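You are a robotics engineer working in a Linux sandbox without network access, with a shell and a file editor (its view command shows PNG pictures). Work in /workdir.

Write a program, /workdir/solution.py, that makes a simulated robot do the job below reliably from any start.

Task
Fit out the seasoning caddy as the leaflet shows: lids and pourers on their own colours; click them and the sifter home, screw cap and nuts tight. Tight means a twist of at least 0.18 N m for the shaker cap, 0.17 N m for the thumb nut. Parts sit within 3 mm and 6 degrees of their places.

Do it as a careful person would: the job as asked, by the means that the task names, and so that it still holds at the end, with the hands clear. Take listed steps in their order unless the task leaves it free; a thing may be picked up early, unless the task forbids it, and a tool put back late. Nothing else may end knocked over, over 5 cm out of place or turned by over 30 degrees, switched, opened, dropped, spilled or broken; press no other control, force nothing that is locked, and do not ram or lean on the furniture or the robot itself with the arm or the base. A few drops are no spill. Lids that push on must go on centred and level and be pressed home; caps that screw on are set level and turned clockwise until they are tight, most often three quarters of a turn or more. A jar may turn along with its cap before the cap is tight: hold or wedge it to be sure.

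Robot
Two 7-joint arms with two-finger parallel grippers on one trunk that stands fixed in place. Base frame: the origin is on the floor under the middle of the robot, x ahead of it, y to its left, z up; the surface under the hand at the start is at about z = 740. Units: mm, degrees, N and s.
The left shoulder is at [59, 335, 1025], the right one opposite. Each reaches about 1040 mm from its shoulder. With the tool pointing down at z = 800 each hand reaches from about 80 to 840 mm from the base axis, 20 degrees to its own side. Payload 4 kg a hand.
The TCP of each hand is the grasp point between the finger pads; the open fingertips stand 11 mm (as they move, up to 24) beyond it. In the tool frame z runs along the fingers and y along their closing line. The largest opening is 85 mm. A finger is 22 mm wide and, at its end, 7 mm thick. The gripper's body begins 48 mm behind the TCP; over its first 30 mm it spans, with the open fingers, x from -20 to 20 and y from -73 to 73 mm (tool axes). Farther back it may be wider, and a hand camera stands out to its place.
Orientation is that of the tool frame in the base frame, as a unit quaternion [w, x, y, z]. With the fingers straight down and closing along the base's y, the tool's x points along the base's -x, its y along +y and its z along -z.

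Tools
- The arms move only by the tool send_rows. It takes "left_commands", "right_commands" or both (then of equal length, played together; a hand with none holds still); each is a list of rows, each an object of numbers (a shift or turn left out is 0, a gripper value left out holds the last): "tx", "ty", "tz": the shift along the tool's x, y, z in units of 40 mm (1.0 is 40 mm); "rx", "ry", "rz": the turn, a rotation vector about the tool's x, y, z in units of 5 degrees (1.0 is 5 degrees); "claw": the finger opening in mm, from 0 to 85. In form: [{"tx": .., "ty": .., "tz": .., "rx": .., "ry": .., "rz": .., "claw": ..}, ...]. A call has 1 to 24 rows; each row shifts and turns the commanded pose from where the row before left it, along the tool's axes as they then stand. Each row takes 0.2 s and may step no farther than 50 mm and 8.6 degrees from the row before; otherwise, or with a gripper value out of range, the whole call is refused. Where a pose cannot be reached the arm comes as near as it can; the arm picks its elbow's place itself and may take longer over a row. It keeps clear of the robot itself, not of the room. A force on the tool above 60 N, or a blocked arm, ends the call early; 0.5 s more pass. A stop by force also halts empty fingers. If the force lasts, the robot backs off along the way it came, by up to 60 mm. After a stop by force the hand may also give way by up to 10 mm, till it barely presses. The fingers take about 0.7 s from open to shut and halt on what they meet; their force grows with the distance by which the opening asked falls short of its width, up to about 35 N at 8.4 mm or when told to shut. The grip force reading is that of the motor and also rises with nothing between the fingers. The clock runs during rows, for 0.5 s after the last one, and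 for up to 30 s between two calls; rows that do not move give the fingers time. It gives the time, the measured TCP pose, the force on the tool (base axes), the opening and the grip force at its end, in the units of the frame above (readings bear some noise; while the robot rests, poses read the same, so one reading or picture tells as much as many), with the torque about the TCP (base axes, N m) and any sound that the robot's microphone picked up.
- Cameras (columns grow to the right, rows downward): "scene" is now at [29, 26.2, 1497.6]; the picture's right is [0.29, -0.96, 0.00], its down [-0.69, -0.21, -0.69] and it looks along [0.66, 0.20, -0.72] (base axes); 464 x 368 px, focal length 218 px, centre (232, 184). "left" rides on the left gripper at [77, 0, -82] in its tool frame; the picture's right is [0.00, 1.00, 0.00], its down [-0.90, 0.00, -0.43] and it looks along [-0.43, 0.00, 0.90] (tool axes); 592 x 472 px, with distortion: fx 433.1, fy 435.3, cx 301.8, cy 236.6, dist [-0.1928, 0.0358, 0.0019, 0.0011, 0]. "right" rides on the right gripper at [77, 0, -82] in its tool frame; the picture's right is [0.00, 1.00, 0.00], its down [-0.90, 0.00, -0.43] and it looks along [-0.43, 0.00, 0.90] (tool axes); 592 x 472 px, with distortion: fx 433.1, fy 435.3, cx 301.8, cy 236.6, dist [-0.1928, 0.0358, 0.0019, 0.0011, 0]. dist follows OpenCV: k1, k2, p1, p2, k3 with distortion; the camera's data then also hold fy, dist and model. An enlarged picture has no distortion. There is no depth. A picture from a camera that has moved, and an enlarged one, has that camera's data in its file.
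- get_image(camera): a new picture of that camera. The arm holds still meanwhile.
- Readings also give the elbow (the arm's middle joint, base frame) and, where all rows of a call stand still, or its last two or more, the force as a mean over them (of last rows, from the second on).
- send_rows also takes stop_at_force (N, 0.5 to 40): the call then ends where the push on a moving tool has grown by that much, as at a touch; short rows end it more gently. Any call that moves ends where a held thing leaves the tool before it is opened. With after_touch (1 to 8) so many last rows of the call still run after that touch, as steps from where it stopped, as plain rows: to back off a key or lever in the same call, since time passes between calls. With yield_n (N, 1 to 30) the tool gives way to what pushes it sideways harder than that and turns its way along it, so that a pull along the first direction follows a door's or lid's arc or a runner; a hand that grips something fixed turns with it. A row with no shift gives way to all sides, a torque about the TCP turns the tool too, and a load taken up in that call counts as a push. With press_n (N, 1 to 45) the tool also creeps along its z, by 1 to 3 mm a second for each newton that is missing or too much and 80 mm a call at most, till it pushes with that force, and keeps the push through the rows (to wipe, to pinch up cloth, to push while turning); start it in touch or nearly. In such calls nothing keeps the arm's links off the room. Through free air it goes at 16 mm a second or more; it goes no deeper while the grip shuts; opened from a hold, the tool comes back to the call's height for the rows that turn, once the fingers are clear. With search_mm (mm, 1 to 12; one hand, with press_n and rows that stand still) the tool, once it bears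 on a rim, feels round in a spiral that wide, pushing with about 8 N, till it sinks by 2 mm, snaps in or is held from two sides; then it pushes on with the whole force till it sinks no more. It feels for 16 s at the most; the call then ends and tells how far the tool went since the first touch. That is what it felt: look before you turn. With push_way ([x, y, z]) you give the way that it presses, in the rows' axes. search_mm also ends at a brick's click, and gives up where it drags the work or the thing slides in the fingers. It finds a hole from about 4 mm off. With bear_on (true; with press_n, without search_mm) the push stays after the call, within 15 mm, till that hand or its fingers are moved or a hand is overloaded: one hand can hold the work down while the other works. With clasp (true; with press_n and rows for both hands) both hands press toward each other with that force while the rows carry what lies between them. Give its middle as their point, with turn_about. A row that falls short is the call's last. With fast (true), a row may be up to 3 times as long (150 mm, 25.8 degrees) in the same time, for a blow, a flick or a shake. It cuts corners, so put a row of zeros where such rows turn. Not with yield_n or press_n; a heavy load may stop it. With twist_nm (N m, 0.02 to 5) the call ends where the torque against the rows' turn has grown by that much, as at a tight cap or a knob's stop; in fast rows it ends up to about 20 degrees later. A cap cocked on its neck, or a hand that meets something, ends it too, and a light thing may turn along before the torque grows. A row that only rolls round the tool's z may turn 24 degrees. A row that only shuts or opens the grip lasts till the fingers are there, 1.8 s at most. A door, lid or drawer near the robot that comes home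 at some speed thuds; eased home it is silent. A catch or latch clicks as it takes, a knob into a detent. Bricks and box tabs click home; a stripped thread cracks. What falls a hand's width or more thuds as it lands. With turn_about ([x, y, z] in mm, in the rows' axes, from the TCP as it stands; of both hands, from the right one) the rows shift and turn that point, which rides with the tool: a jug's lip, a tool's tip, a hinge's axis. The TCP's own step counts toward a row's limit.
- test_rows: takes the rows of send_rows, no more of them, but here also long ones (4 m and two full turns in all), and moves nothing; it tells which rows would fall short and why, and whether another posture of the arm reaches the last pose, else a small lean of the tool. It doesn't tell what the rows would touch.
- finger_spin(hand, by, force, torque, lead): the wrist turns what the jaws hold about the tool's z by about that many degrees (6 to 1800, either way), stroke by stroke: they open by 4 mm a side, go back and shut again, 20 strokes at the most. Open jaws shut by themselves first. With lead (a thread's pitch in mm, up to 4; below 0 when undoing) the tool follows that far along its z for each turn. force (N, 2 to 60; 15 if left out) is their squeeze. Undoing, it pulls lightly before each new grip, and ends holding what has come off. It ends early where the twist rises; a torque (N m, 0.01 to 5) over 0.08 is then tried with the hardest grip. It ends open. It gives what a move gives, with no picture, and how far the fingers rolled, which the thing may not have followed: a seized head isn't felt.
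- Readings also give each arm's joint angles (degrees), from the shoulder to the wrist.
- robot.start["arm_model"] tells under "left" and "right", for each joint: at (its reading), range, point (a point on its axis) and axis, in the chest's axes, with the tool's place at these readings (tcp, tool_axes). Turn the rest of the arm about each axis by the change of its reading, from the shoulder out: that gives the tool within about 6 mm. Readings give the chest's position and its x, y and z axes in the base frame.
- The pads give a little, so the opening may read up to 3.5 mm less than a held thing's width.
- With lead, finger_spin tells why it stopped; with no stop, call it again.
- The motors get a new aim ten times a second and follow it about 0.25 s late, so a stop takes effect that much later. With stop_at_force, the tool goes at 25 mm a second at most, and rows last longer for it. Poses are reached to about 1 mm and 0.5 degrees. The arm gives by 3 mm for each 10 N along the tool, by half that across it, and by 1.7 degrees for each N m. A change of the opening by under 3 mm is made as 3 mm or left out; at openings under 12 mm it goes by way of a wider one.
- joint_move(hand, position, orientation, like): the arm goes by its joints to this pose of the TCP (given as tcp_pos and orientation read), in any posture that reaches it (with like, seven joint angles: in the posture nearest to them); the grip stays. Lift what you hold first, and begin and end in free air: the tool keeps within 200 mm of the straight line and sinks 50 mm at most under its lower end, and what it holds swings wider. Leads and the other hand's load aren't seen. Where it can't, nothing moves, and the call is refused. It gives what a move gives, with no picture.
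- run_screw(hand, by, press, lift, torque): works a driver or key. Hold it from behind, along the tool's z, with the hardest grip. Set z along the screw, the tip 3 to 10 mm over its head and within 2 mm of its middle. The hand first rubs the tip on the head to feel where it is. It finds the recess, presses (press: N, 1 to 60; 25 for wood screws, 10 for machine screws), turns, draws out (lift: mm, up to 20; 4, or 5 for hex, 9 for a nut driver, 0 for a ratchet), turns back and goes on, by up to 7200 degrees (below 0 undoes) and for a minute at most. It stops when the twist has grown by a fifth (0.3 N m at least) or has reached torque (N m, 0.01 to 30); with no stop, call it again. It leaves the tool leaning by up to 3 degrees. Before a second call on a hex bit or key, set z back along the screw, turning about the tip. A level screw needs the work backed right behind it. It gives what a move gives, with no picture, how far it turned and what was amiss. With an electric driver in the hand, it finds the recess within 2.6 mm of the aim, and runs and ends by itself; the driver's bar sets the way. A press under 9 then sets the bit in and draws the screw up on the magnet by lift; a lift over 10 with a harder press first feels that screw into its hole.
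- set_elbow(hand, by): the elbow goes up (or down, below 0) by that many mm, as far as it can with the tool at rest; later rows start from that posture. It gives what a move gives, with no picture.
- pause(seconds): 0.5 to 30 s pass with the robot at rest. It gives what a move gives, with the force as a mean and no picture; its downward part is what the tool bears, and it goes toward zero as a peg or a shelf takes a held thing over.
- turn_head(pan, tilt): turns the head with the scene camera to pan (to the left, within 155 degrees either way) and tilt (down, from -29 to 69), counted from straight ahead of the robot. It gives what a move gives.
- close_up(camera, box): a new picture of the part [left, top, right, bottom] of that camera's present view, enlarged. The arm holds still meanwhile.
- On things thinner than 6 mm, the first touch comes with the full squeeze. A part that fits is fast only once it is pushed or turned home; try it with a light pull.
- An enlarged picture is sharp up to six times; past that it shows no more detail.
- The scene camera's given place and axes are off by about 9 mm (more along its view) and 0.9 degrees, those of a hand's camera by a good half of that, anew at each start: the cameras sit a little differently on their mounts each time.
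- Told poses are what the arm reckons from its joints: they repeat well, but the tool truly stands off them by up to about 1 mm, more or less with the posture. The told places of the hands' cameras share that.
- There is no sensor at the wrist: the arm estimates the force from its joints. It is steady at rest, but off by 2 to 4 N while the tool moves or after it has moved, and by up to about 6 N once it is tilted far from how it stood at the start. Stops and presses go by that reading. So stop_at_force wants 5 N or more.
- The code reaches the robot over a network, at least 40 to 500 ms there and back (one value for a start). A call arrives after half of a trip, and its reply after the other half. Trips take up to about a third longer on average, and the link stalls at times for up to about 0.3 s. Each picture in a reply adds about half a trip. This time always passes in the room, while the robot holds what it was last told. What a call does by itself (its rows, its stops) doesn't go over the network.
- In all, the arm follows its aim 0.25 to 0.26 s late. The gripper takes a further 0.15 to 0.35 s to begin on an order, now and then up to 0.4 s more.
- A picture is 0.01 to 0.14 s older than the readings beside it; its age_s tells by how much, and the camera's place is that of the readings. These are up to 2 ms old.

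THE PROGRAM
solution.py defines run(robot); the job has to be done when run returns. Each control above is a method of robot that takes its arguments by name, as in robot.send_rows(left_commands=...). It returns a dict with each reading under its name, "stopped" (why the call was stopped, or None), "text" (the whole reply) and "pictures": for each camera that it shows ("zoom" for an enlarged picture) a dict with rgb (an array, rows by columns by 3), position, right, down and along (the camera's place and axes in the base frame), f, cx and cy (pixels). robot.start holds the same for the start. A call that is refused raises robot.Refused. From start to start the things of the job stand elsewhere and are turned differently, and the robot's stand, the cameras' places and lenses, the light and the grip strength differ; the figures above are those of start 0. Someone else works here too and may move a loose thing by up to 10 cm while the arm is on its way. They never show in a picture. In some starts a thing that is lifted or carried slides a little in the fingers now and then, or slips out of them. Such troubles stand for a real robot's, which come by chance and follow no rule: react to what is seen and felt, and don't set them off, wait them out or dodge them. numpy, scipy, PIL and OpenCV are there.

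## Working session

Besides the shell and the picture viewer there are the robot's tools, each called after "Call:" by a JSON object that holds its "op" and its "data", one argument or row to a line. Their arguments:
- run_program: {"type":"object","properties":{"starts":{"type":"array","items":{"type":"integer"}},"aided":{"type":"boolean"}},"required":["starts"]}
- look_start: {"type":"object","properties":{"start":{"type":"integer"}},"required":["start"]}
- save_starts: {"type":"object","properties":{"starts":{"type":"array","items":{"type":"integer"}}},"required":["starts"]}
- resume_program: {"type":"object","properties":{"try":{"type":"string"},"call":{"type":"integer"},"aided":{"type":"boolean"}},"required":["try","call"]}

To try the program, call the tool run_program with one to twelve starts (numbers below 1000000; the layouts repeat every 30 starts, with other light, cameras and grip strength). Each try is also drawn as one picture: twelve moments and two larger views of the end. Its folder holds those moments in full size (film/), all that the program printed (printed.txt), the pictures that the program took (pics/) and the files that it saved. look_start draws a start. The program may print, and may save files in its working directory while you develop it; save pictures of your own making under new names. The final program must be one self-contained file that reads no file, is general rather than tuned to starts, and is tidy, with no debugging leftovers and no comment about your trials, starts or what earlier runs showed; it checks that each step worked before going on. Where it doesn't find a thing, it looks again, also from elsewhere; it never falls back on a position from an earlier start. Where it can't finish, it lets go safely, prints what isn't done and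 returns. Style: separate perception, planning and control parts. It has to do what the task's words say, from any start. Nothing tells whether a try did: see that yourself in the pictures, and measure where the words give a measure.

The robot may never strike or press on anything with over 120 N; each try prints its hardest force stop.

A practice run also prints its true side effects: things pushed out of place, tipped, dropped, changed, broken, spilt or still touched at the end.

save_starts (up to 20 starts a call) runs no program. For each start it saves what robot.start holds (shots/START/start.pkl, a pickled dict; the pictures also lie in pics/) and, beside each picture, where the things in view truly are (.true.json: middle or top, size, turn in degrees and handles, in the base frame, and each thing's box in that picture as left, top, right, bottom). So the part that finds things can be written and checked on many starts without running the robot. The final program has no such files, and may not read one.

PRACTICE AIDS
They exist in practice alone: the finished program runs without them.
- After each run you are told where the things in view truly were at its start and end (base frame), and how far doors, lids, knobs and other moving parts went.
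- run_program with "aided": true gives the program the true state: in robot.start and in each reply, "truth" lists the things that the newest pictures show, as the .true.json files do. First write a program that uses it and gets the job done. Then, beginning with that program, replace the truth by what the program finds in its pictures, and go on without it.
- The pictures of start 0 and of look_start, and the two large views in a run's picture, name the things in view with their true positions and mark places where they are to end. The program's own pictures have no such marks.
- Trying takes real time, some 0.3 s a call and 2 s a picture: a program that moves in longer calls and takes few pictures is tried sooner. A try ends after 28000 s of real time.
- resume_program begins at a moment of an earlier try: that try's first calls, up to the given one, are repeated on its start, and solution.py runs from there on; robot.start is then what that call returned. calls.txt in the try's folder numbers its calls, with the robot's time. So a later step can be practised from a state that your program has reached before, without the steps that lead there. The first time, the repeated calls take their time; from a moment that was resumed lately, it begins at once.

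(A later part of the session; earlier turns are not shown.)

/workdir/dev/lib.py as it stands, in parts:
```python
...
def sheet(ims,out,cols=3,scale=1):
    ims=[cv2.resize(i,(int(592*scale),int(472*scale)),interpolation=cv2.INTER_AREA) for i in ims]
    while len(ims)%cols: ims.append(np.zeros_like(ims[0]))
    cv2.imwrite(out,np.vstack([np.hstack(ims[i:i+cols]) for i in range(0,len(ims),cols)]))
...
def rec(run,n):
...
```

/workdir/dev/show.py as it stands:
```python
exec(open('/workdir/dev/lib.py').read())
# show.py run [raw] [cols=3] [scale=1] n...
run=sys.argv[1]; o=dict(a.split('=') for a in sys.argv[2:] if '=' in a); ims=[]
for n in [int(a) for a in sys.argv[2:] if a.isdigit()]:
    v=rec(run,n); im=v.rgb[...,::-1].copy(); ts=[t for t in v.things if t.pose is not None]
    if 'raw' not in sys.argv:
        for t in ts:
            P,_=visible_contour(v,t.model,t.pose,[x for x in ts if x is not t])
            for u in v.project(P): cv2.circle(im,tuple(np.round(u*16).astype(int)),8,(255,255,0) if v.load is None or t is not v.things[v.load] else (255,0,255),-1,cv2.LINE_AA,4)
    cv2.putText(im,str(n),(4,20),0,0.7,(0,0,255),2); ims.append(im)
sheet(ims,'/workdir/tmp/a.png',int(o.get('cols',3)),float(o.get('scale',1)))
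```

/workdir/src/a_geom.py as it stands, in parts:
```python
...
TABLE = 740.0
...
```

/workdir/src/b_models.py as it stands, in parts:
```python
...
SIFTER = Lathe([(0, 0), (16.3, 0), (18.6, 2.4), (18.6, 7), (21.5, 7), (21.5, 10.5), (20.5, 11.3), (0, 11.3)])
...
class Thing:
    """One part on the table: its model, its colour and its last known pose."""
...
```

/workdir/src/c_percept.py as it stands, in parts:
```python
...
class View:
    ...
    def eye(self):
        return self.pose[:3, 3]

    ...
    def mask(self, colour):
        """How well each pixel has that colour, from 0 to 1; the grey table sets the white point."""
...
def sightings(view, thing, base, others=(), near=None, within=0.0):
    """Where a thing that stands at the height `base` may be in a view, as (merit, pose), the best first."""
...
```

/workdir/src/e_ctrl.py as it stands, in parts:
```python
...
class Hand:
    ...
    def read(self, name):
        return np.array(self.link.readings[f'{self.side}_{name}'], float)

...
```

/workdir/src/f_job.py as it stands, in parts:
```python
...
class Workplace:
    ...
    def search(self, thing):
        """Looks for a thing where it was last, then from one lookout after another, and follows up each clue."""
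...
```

View /workdir/runs/042_start75/film.png

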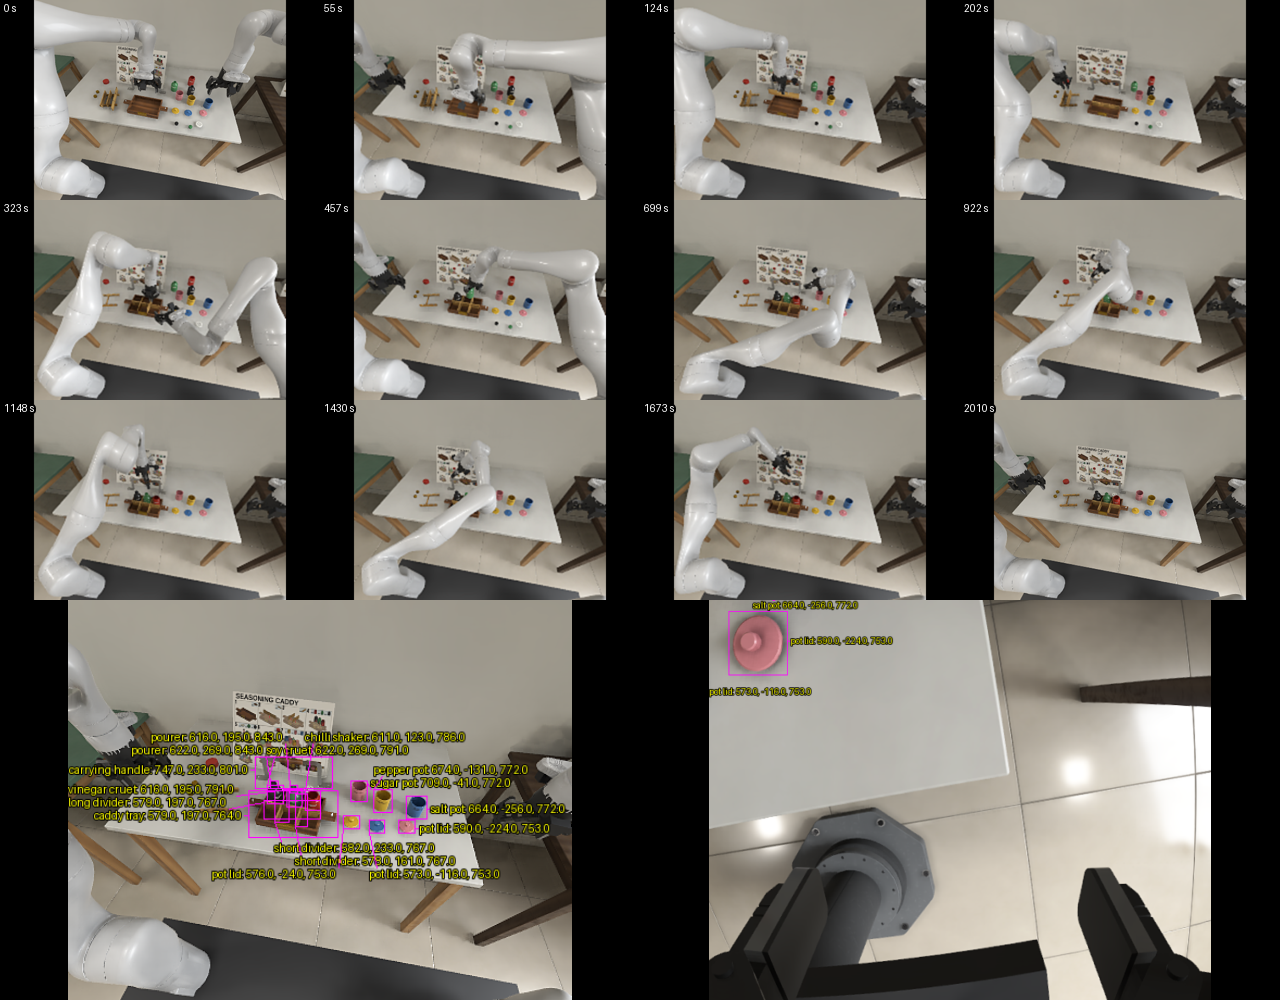

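```bash
cd /workdir; sed -n '/^\[303 p63/,/^\[326 p70/p' runs/042_start75/log.txt | cut -c1-250 | grep -v posture; python3 dev/show.py 042_start75 raw cols=3 scale=0.8 63 64 65 81 83 85; grep -n -i "sifter\|floor\|drop" runs/042_start75/*.txt | grep -v "log.txt" | head -5 | cut -c1-200; ls runs/042_start75 runs/042_start75/film | tr '\n' ' '
```

```text
[303 p63 634s] refresh shaker [-0.29  3.34  0.  ] 0.00 0.67
[305 p63 637s]   <send_rows> stopped in row 6 (left hand): the held thing left the tool; the commanded pose is now the measured one | heard: thud / stopped in row 6 (left hand): the held thing left the tool; the commanded pose is now the measured one
[305 p63 637s] TROUBLE the left hand was stopped in row 6 (left hand): the held thing left the tool
[308 p64 641s] refresh tray [0.42 2.37 0.  ] -0.01 0.82
[311 p65 645s] refresh tray [0.1  0.14 0.  ] 0.02 0.86
runs/042_start75/printed.txt:1:Setback with the sifter: the left hand was stopped in row 6 (left hand): the held thing left the tool.
runs/042_start75/printed.txt:2:Setback with the sifter: the sifter was not found.
runs/042_start75/printed.txt:3:Setback with the sifter: the sifter was not found.
runs/042_start75/printed.txt:4:Setback with the sifter: the sifter was not found.
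runs/042_start75/printed.txt:5:Setback with the sifter: the sifter was not found.
runs/042_start75: calls.txt cp0.pkl cp1.pkl cp2.pkl cp3.pkl cp4.pkl cp5.pkl cp6.pkl cp7.pkl cp8.pkl film film.png log.txt pics printed.txt solution.py v  runs/042_start75/film: 00_0s.png 01_55s.png 02_124s.png 03_202s.png 04_323s.png 05_457s.png 06_699s.png 07_922s.png 08_1148s.png 09_1430s.png 10_1673s.png 11_2010s.png 
```

View /workdir/tmp/a.png

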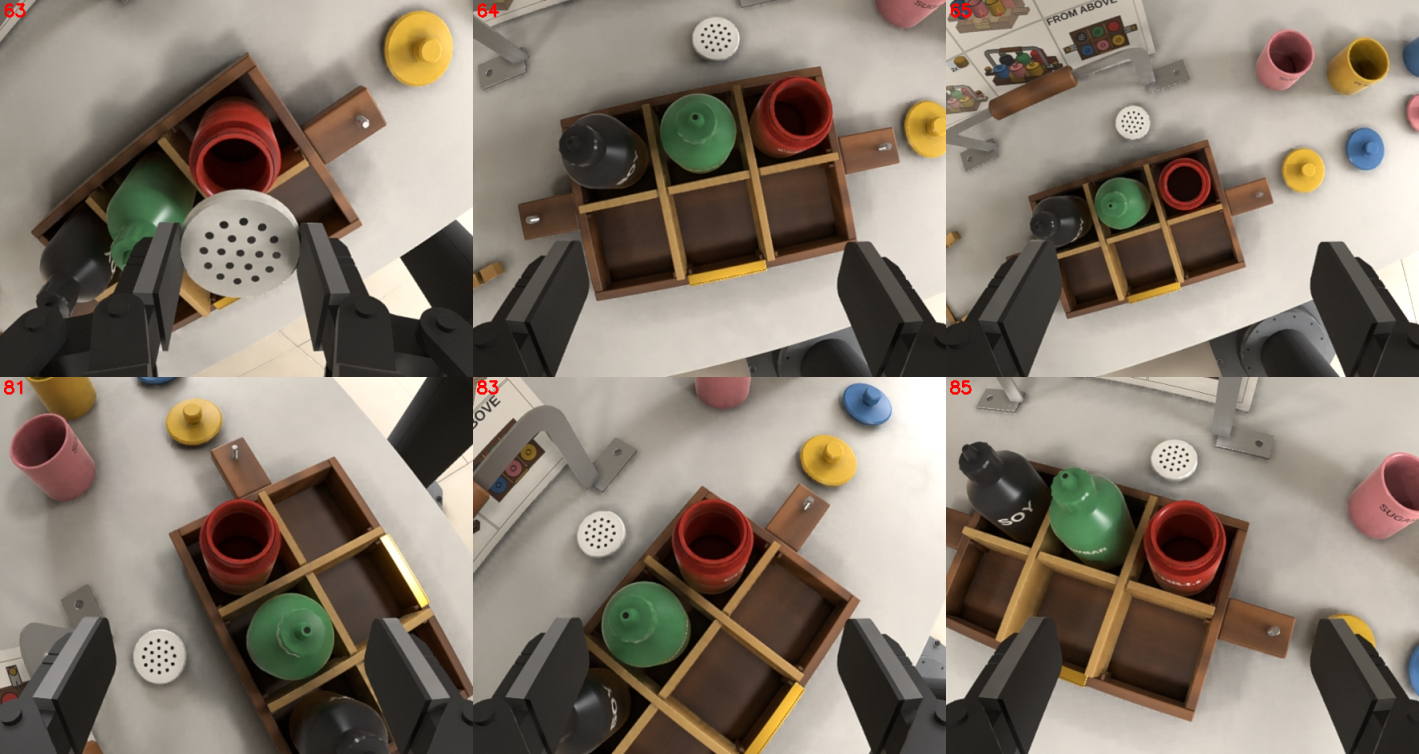

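```bash
cd /workdir; python3 - <<'EOF'
exec(open('/workdir/dev/lib.py').read())
r='042_start75'; ims=[]
for n in (65,114,116,118):
    v=rec(r,n); ims+=[v.rgb[...,::-1].copy()]+[cv2.cvtColor((v.mask(c)*255).astype(np.uint8),cv2.COLOR_GRAY2BGR) for c in ('white','dotted')]
    s=Thing('s',SIFTER,'dotted'); known=[t for t in v.things if t.model is not SIFTER]
    print(n,[(round(m,2),p[:3,3]) for m,p in sightings(v,s,TABLE,known)][:2])
sheet(ims,'/workdir/tmp/a.png',3,0.62)
EOF
grep -h "hunt sifter" runs/03[0-9]*/log.txt runs/04[01]*/log.txt | awk '{for(i=1;i<=NF;i++) if($i=="5"||$i=="4"){print $(i+1); break}}' | sort -n | tr '\n' ' '; grep -l "hunt sifter" runs/*/log.txt | tr '\n' ' '; ls dev
```

```text
65 [(np.float32(0.89), array([705.77, 158.18, 740.  ]))]
114 [(np.float32(0.75), array([705.06, 158.08, 740.  ]))]
116 [(np.float32(0.81), array([705.71, 158.33, 740.  ]))]
118 [(np.float32(0.8), array([705.83, 158.48, 740.  ]))]
0.11 0.26 0.33 0.37 0.40 0.45 runs/033_start7/log.txt runs/039_start36/log.txt runs/039_start39/log.txt runs/040_start42/log.txt runs/042_start75/log.txt base.py
build.py
col.py
dr.py
e1.py
e2.py
e3.py
e4.py
e5.py
g.sh
hooks.py
lg.sh
lib.py
lint.py
m1.py
m2.py
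m3.py
m4.py
m5.py
sheet.py
show.py
sl.py
sub.py
t1.py
t10.py
t11.py
t12.py
t13.py
t2.py
t3.py
t4.py
t5.py
t6.py
t7.py
t8.py
t9.py
vis.py
x1.py
x10.py
x11.py
x12.py
x13.py
x14.py
x15.py
x16.py
x2.py
x3.py
x4.py
x5.py
x6.py
x7.py
x8.py
x9.py
```

View /workdir/tmp/a.png

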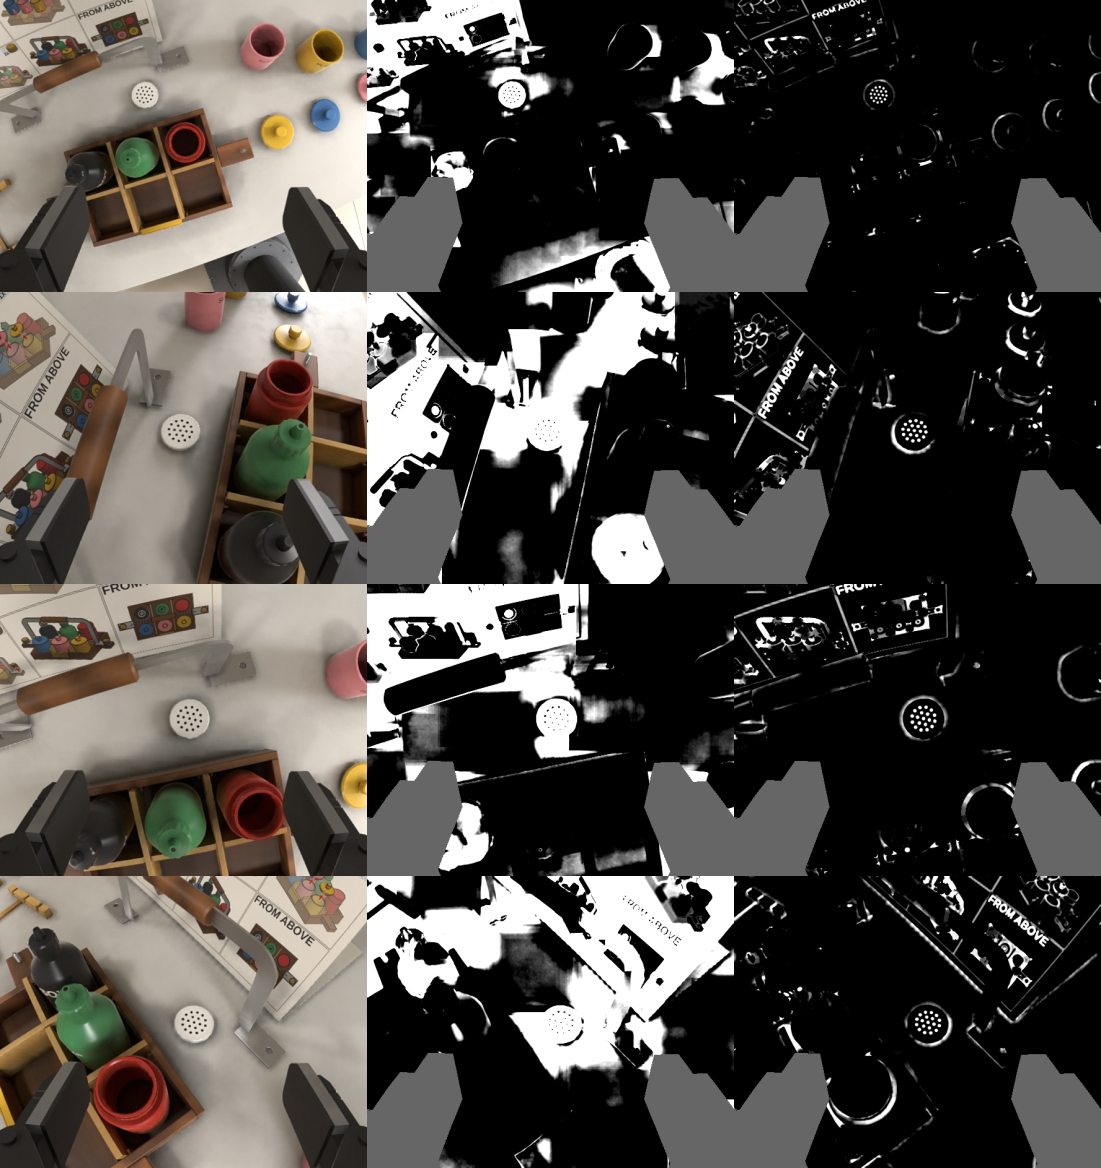

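```bash
cd /workdir; grep "hunt sifter" runs/033_start7/log.txt runs/039_start36/log.txt runs/039_start39/log.txt runs/040_start42/log.txt | sed 's/  */ /g' | cut -c6-150; cat > /tmp/wm.py <<'EOF'
exec(open('/workdir/dev/lib.py').read())
def white(self):
    self.mask('red'); h,s,v=self.hsv
    size = int(130 * self.focal[0] / (self.eye[2] - TABLE))
    pale = ((s < 0.22) & (v > 0.55)).astype(np.float32)
    around = cv2.blur(v * pale, (size, size)) / (cv2.blur(pale, (size, size)) + 1e-3)
    m=[(v / (around + 1e-3) - 1.15) / 0.1, (0.22 - s) / 0.1, (v-0.55)/0.1]
    return np.clip(np.min(m, axis=0) + 0.5, 0, 1)
import re
cases=[('042_start75',65),('042_start75',114),('042_start75',118)]
for r in ('033_start7','039_start36','039_start39','040_start42'):
    for l in open(f'/workdir/runs/{r}/log.txt'):
        if 'hunt sifter' in l: cases.append((r,int(re.search(r' p(\d+)',l)[1])-2))
ims=[]
for r,n in cases[:9]:
    v=rec(r,n); im=v.rgb[...,::-1].copy(); cv2.putText(im,f'{r} {n}',(4,30),0,1,(0,0,255),2); ims+=[im]+[cv2.cvtColor((m*255).astype(np.uint8),cv2.COLOR_GRAY2BGR) for m in (white(v),)]
    s=Thing('s',SIFTER,'dotted'); known=[t for t in v.things if t.model is not SIFTER]
    print(r,n,[(round(m,2),p[:3,3]) for m,p in sightings(v,s,TABLE,known)][:2])
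sheet(ims,'/workdir/tmp/a.png',4,0.55)
EOF
python3 /tmp/wm.py
```

```text
033_start7/log.txt:[282 p60 460s] hunt sifter [ 483.5 -119.33 760. ] 5 0.40 [ 483.61 -116.78 740. ] 0.00 []
039_start36/log.txt:[401 p82 743s] hunt sifter [495.53 -21.34 760. ] 5 0.45 [488.51 -21.87 740. ] 0.00 []
039_start39/log.txt:[593 p124 1016s] hunt sifter [601.08 53.22 760. ] 5 0.11 [798.91 78.29 756.08] 47.32 []
039_start39/log.txt:[609 p129 1046s] hunt sifter [ 395.19 -201.88 760. ] 5 0.26 [516.41 -45.87 763.86] 111.61 []
039_start39/log.txt:[623 p134 1080s] hunt sifter [546.96 -15.71 760. ] 5 0.33 [526.54 -36.49 740. ] 0.00 []
040_start42/log.txt:[384 p78 707s] hunt sifter [ 424.65 -158.22 760. ] 5 0.37 [ 482.57 -168.72 740. ] 0.00 []
042_start75 65 [(np.float32(0.89), array([705.77, 158.18, 740.  ]))]
042_start75 114 [(np.float32(0.75), array([705.06, 158.08, 740.  ]))]
042_start75 118 [(np.float32(0.8), array([705.83, 158.48, 740.  ]))]
033_start7 58 [(np.float32(0.81), array([ 484.14, -116.71,  740.  ]))]
039_start36 80 [(np.float32(0.76), array([488.52, -22.11, 740.  ]))]
039_start39 122 [(np.float32(0.8), array([526.71, -36.35, 740.  ]))]
039_start39 127 [(np.float32(0.82), array([526.86, -36.61, 740.  ]))]
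039_start39 132 [(np.float32(0.76), array([526.87, -36.52, 740.  ]))]
040_start42 76 [(np.float32(0.69), array([ 482.48, -168.55,  740.  ]))]
```

View /workdir/tmp/a.png

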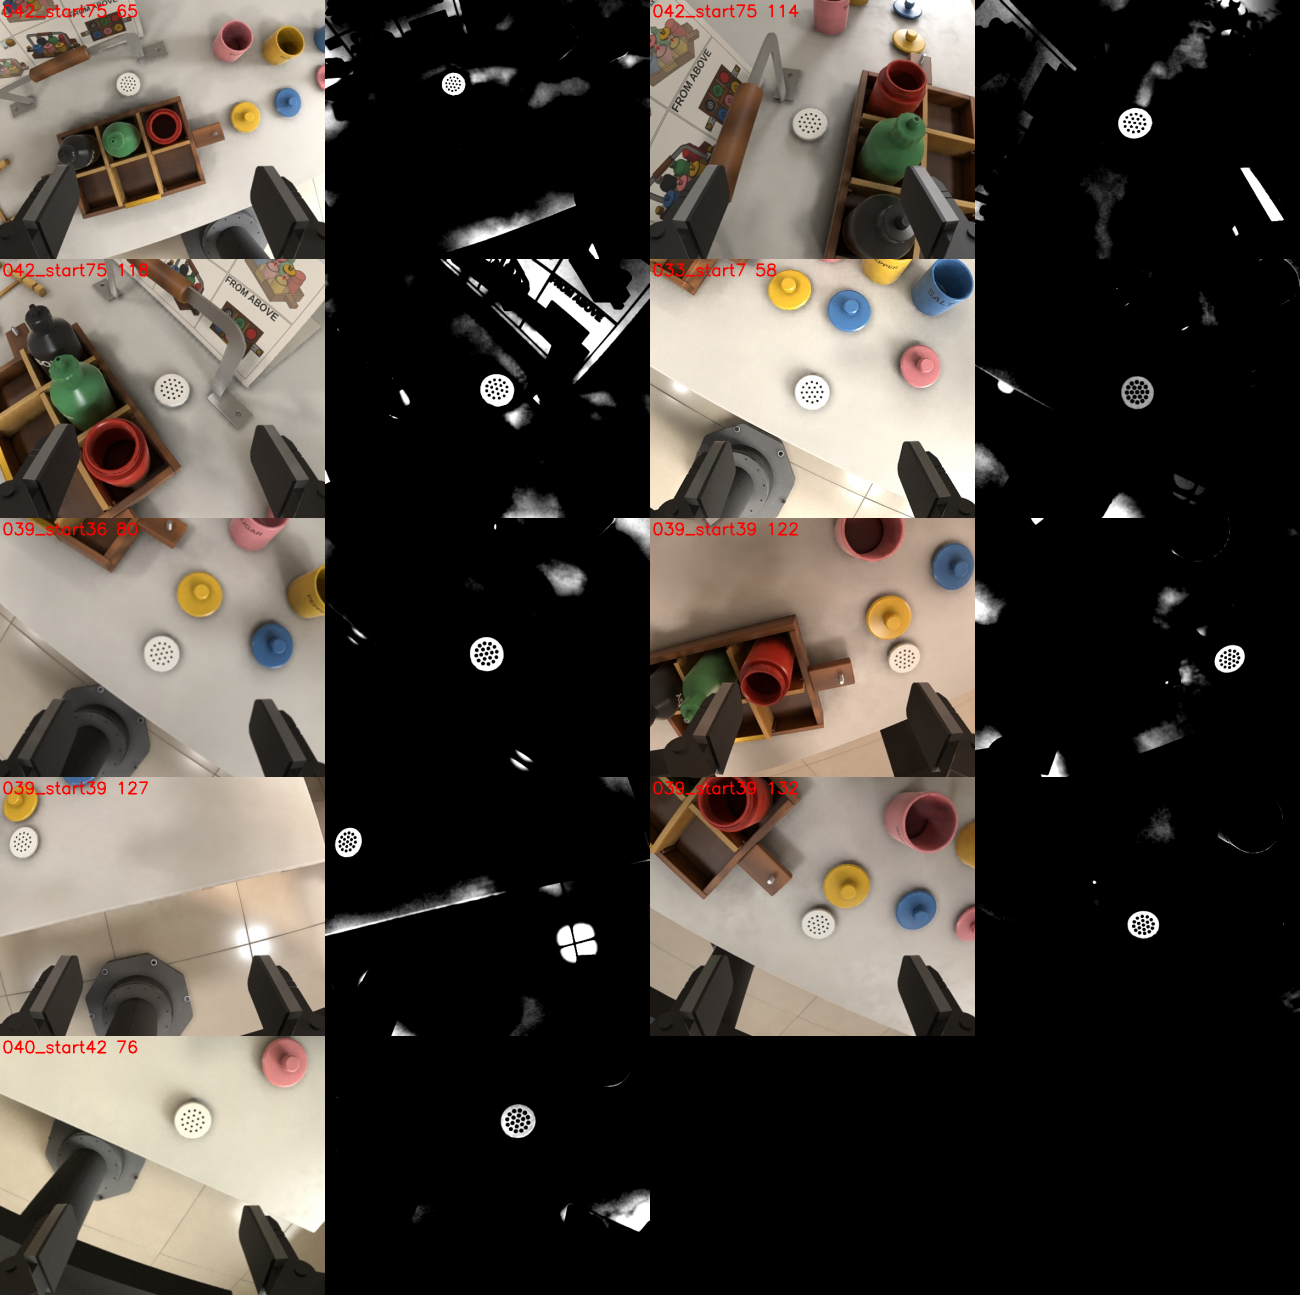

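```bash
cd /workdir && wc -l src/*.py && cat /tmp/wm.py && grep -n "white" src/*.py
```

```text
   133 src/a_geom.py
   269 src/b_models.py
   566 src/c_percept.py
   499 src/d_plan.py
   197 src/e_ctrl.py
   745 src/f_job.py
  2409 total
exec(open('/workdir/dev/lib.py').read())
def white(self):
    self.mask('red'); h,s,v=self.hsv
    size = int(130 * self.focal[0] / (self.eye[2] - TABLE))
    pale = ((s < 0.22) & (v > 0.55)).astype(np.float32)
    around = cv2.blur(v * pale, (size, size)) / (cv2.blur(pale, (size, size)) + 1e-3)
    m=[(v / (around + 1e-3) - 1.15) / 0.1, (0.22 - s) / 0.1, (v-0.55)/0.1]
    return np.clip(np.min(m, axis=0) + 0.5, 0, 1)
import re
cases=[('042_start75',65),('042_start75',114),('042_start75',118)]
for r in ('033_start7','039_start36','039_start39','040_start42'):
    for l in open(f'/workdir/runs/{r}/log.txt'):
        if 'hunt sifter' in l: cases.append((r,int(re.search(r' p(\d+)',l)[1])-2))
ims=[]
for r,n in cases[:9]:
    v=rec(r,n); im=v.rgb[...,::-1].copy(); cv2.putText(im,f'{r} {n}',(4,30),0,1,(0,0,255),2); ims+=[im]+[cv2.cvtColor((m*255).astype(np.uint8),cv2.COLOR_GRAY2BGR) for m in (white(v),)]
    s=Thing('s',SIFTER,'dotted'); known=[t for t in v.things if t.model is not SIFTER]
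    print(r,n,[(round(m,2),p[:3,3]) for m,p in sightings(v,s,TABLE,known)][:2])
sheet(ims,'/workdir/tmp/a.png',4,0.55)
src/c_percept.py:62:        """How well each pixel has that colour, from 0 to 1; the grey table sets the white point."""
src/c_percept.py:67:            white = np.median(image[pale], axis=0) if pale.sum() > 2000 else np.full(3, 180, np.float32)
src/c_percept.py:68:            self.hsv = cv2.split(cv2.cvtColor(image / white, cv2.COLOR_RGB2HSV))
src/c_percept.py:76:            elif colour == 'white':
src/c_percept.py:430:    return 'white' if thing.colour == 'dotted' else thing.colour
```

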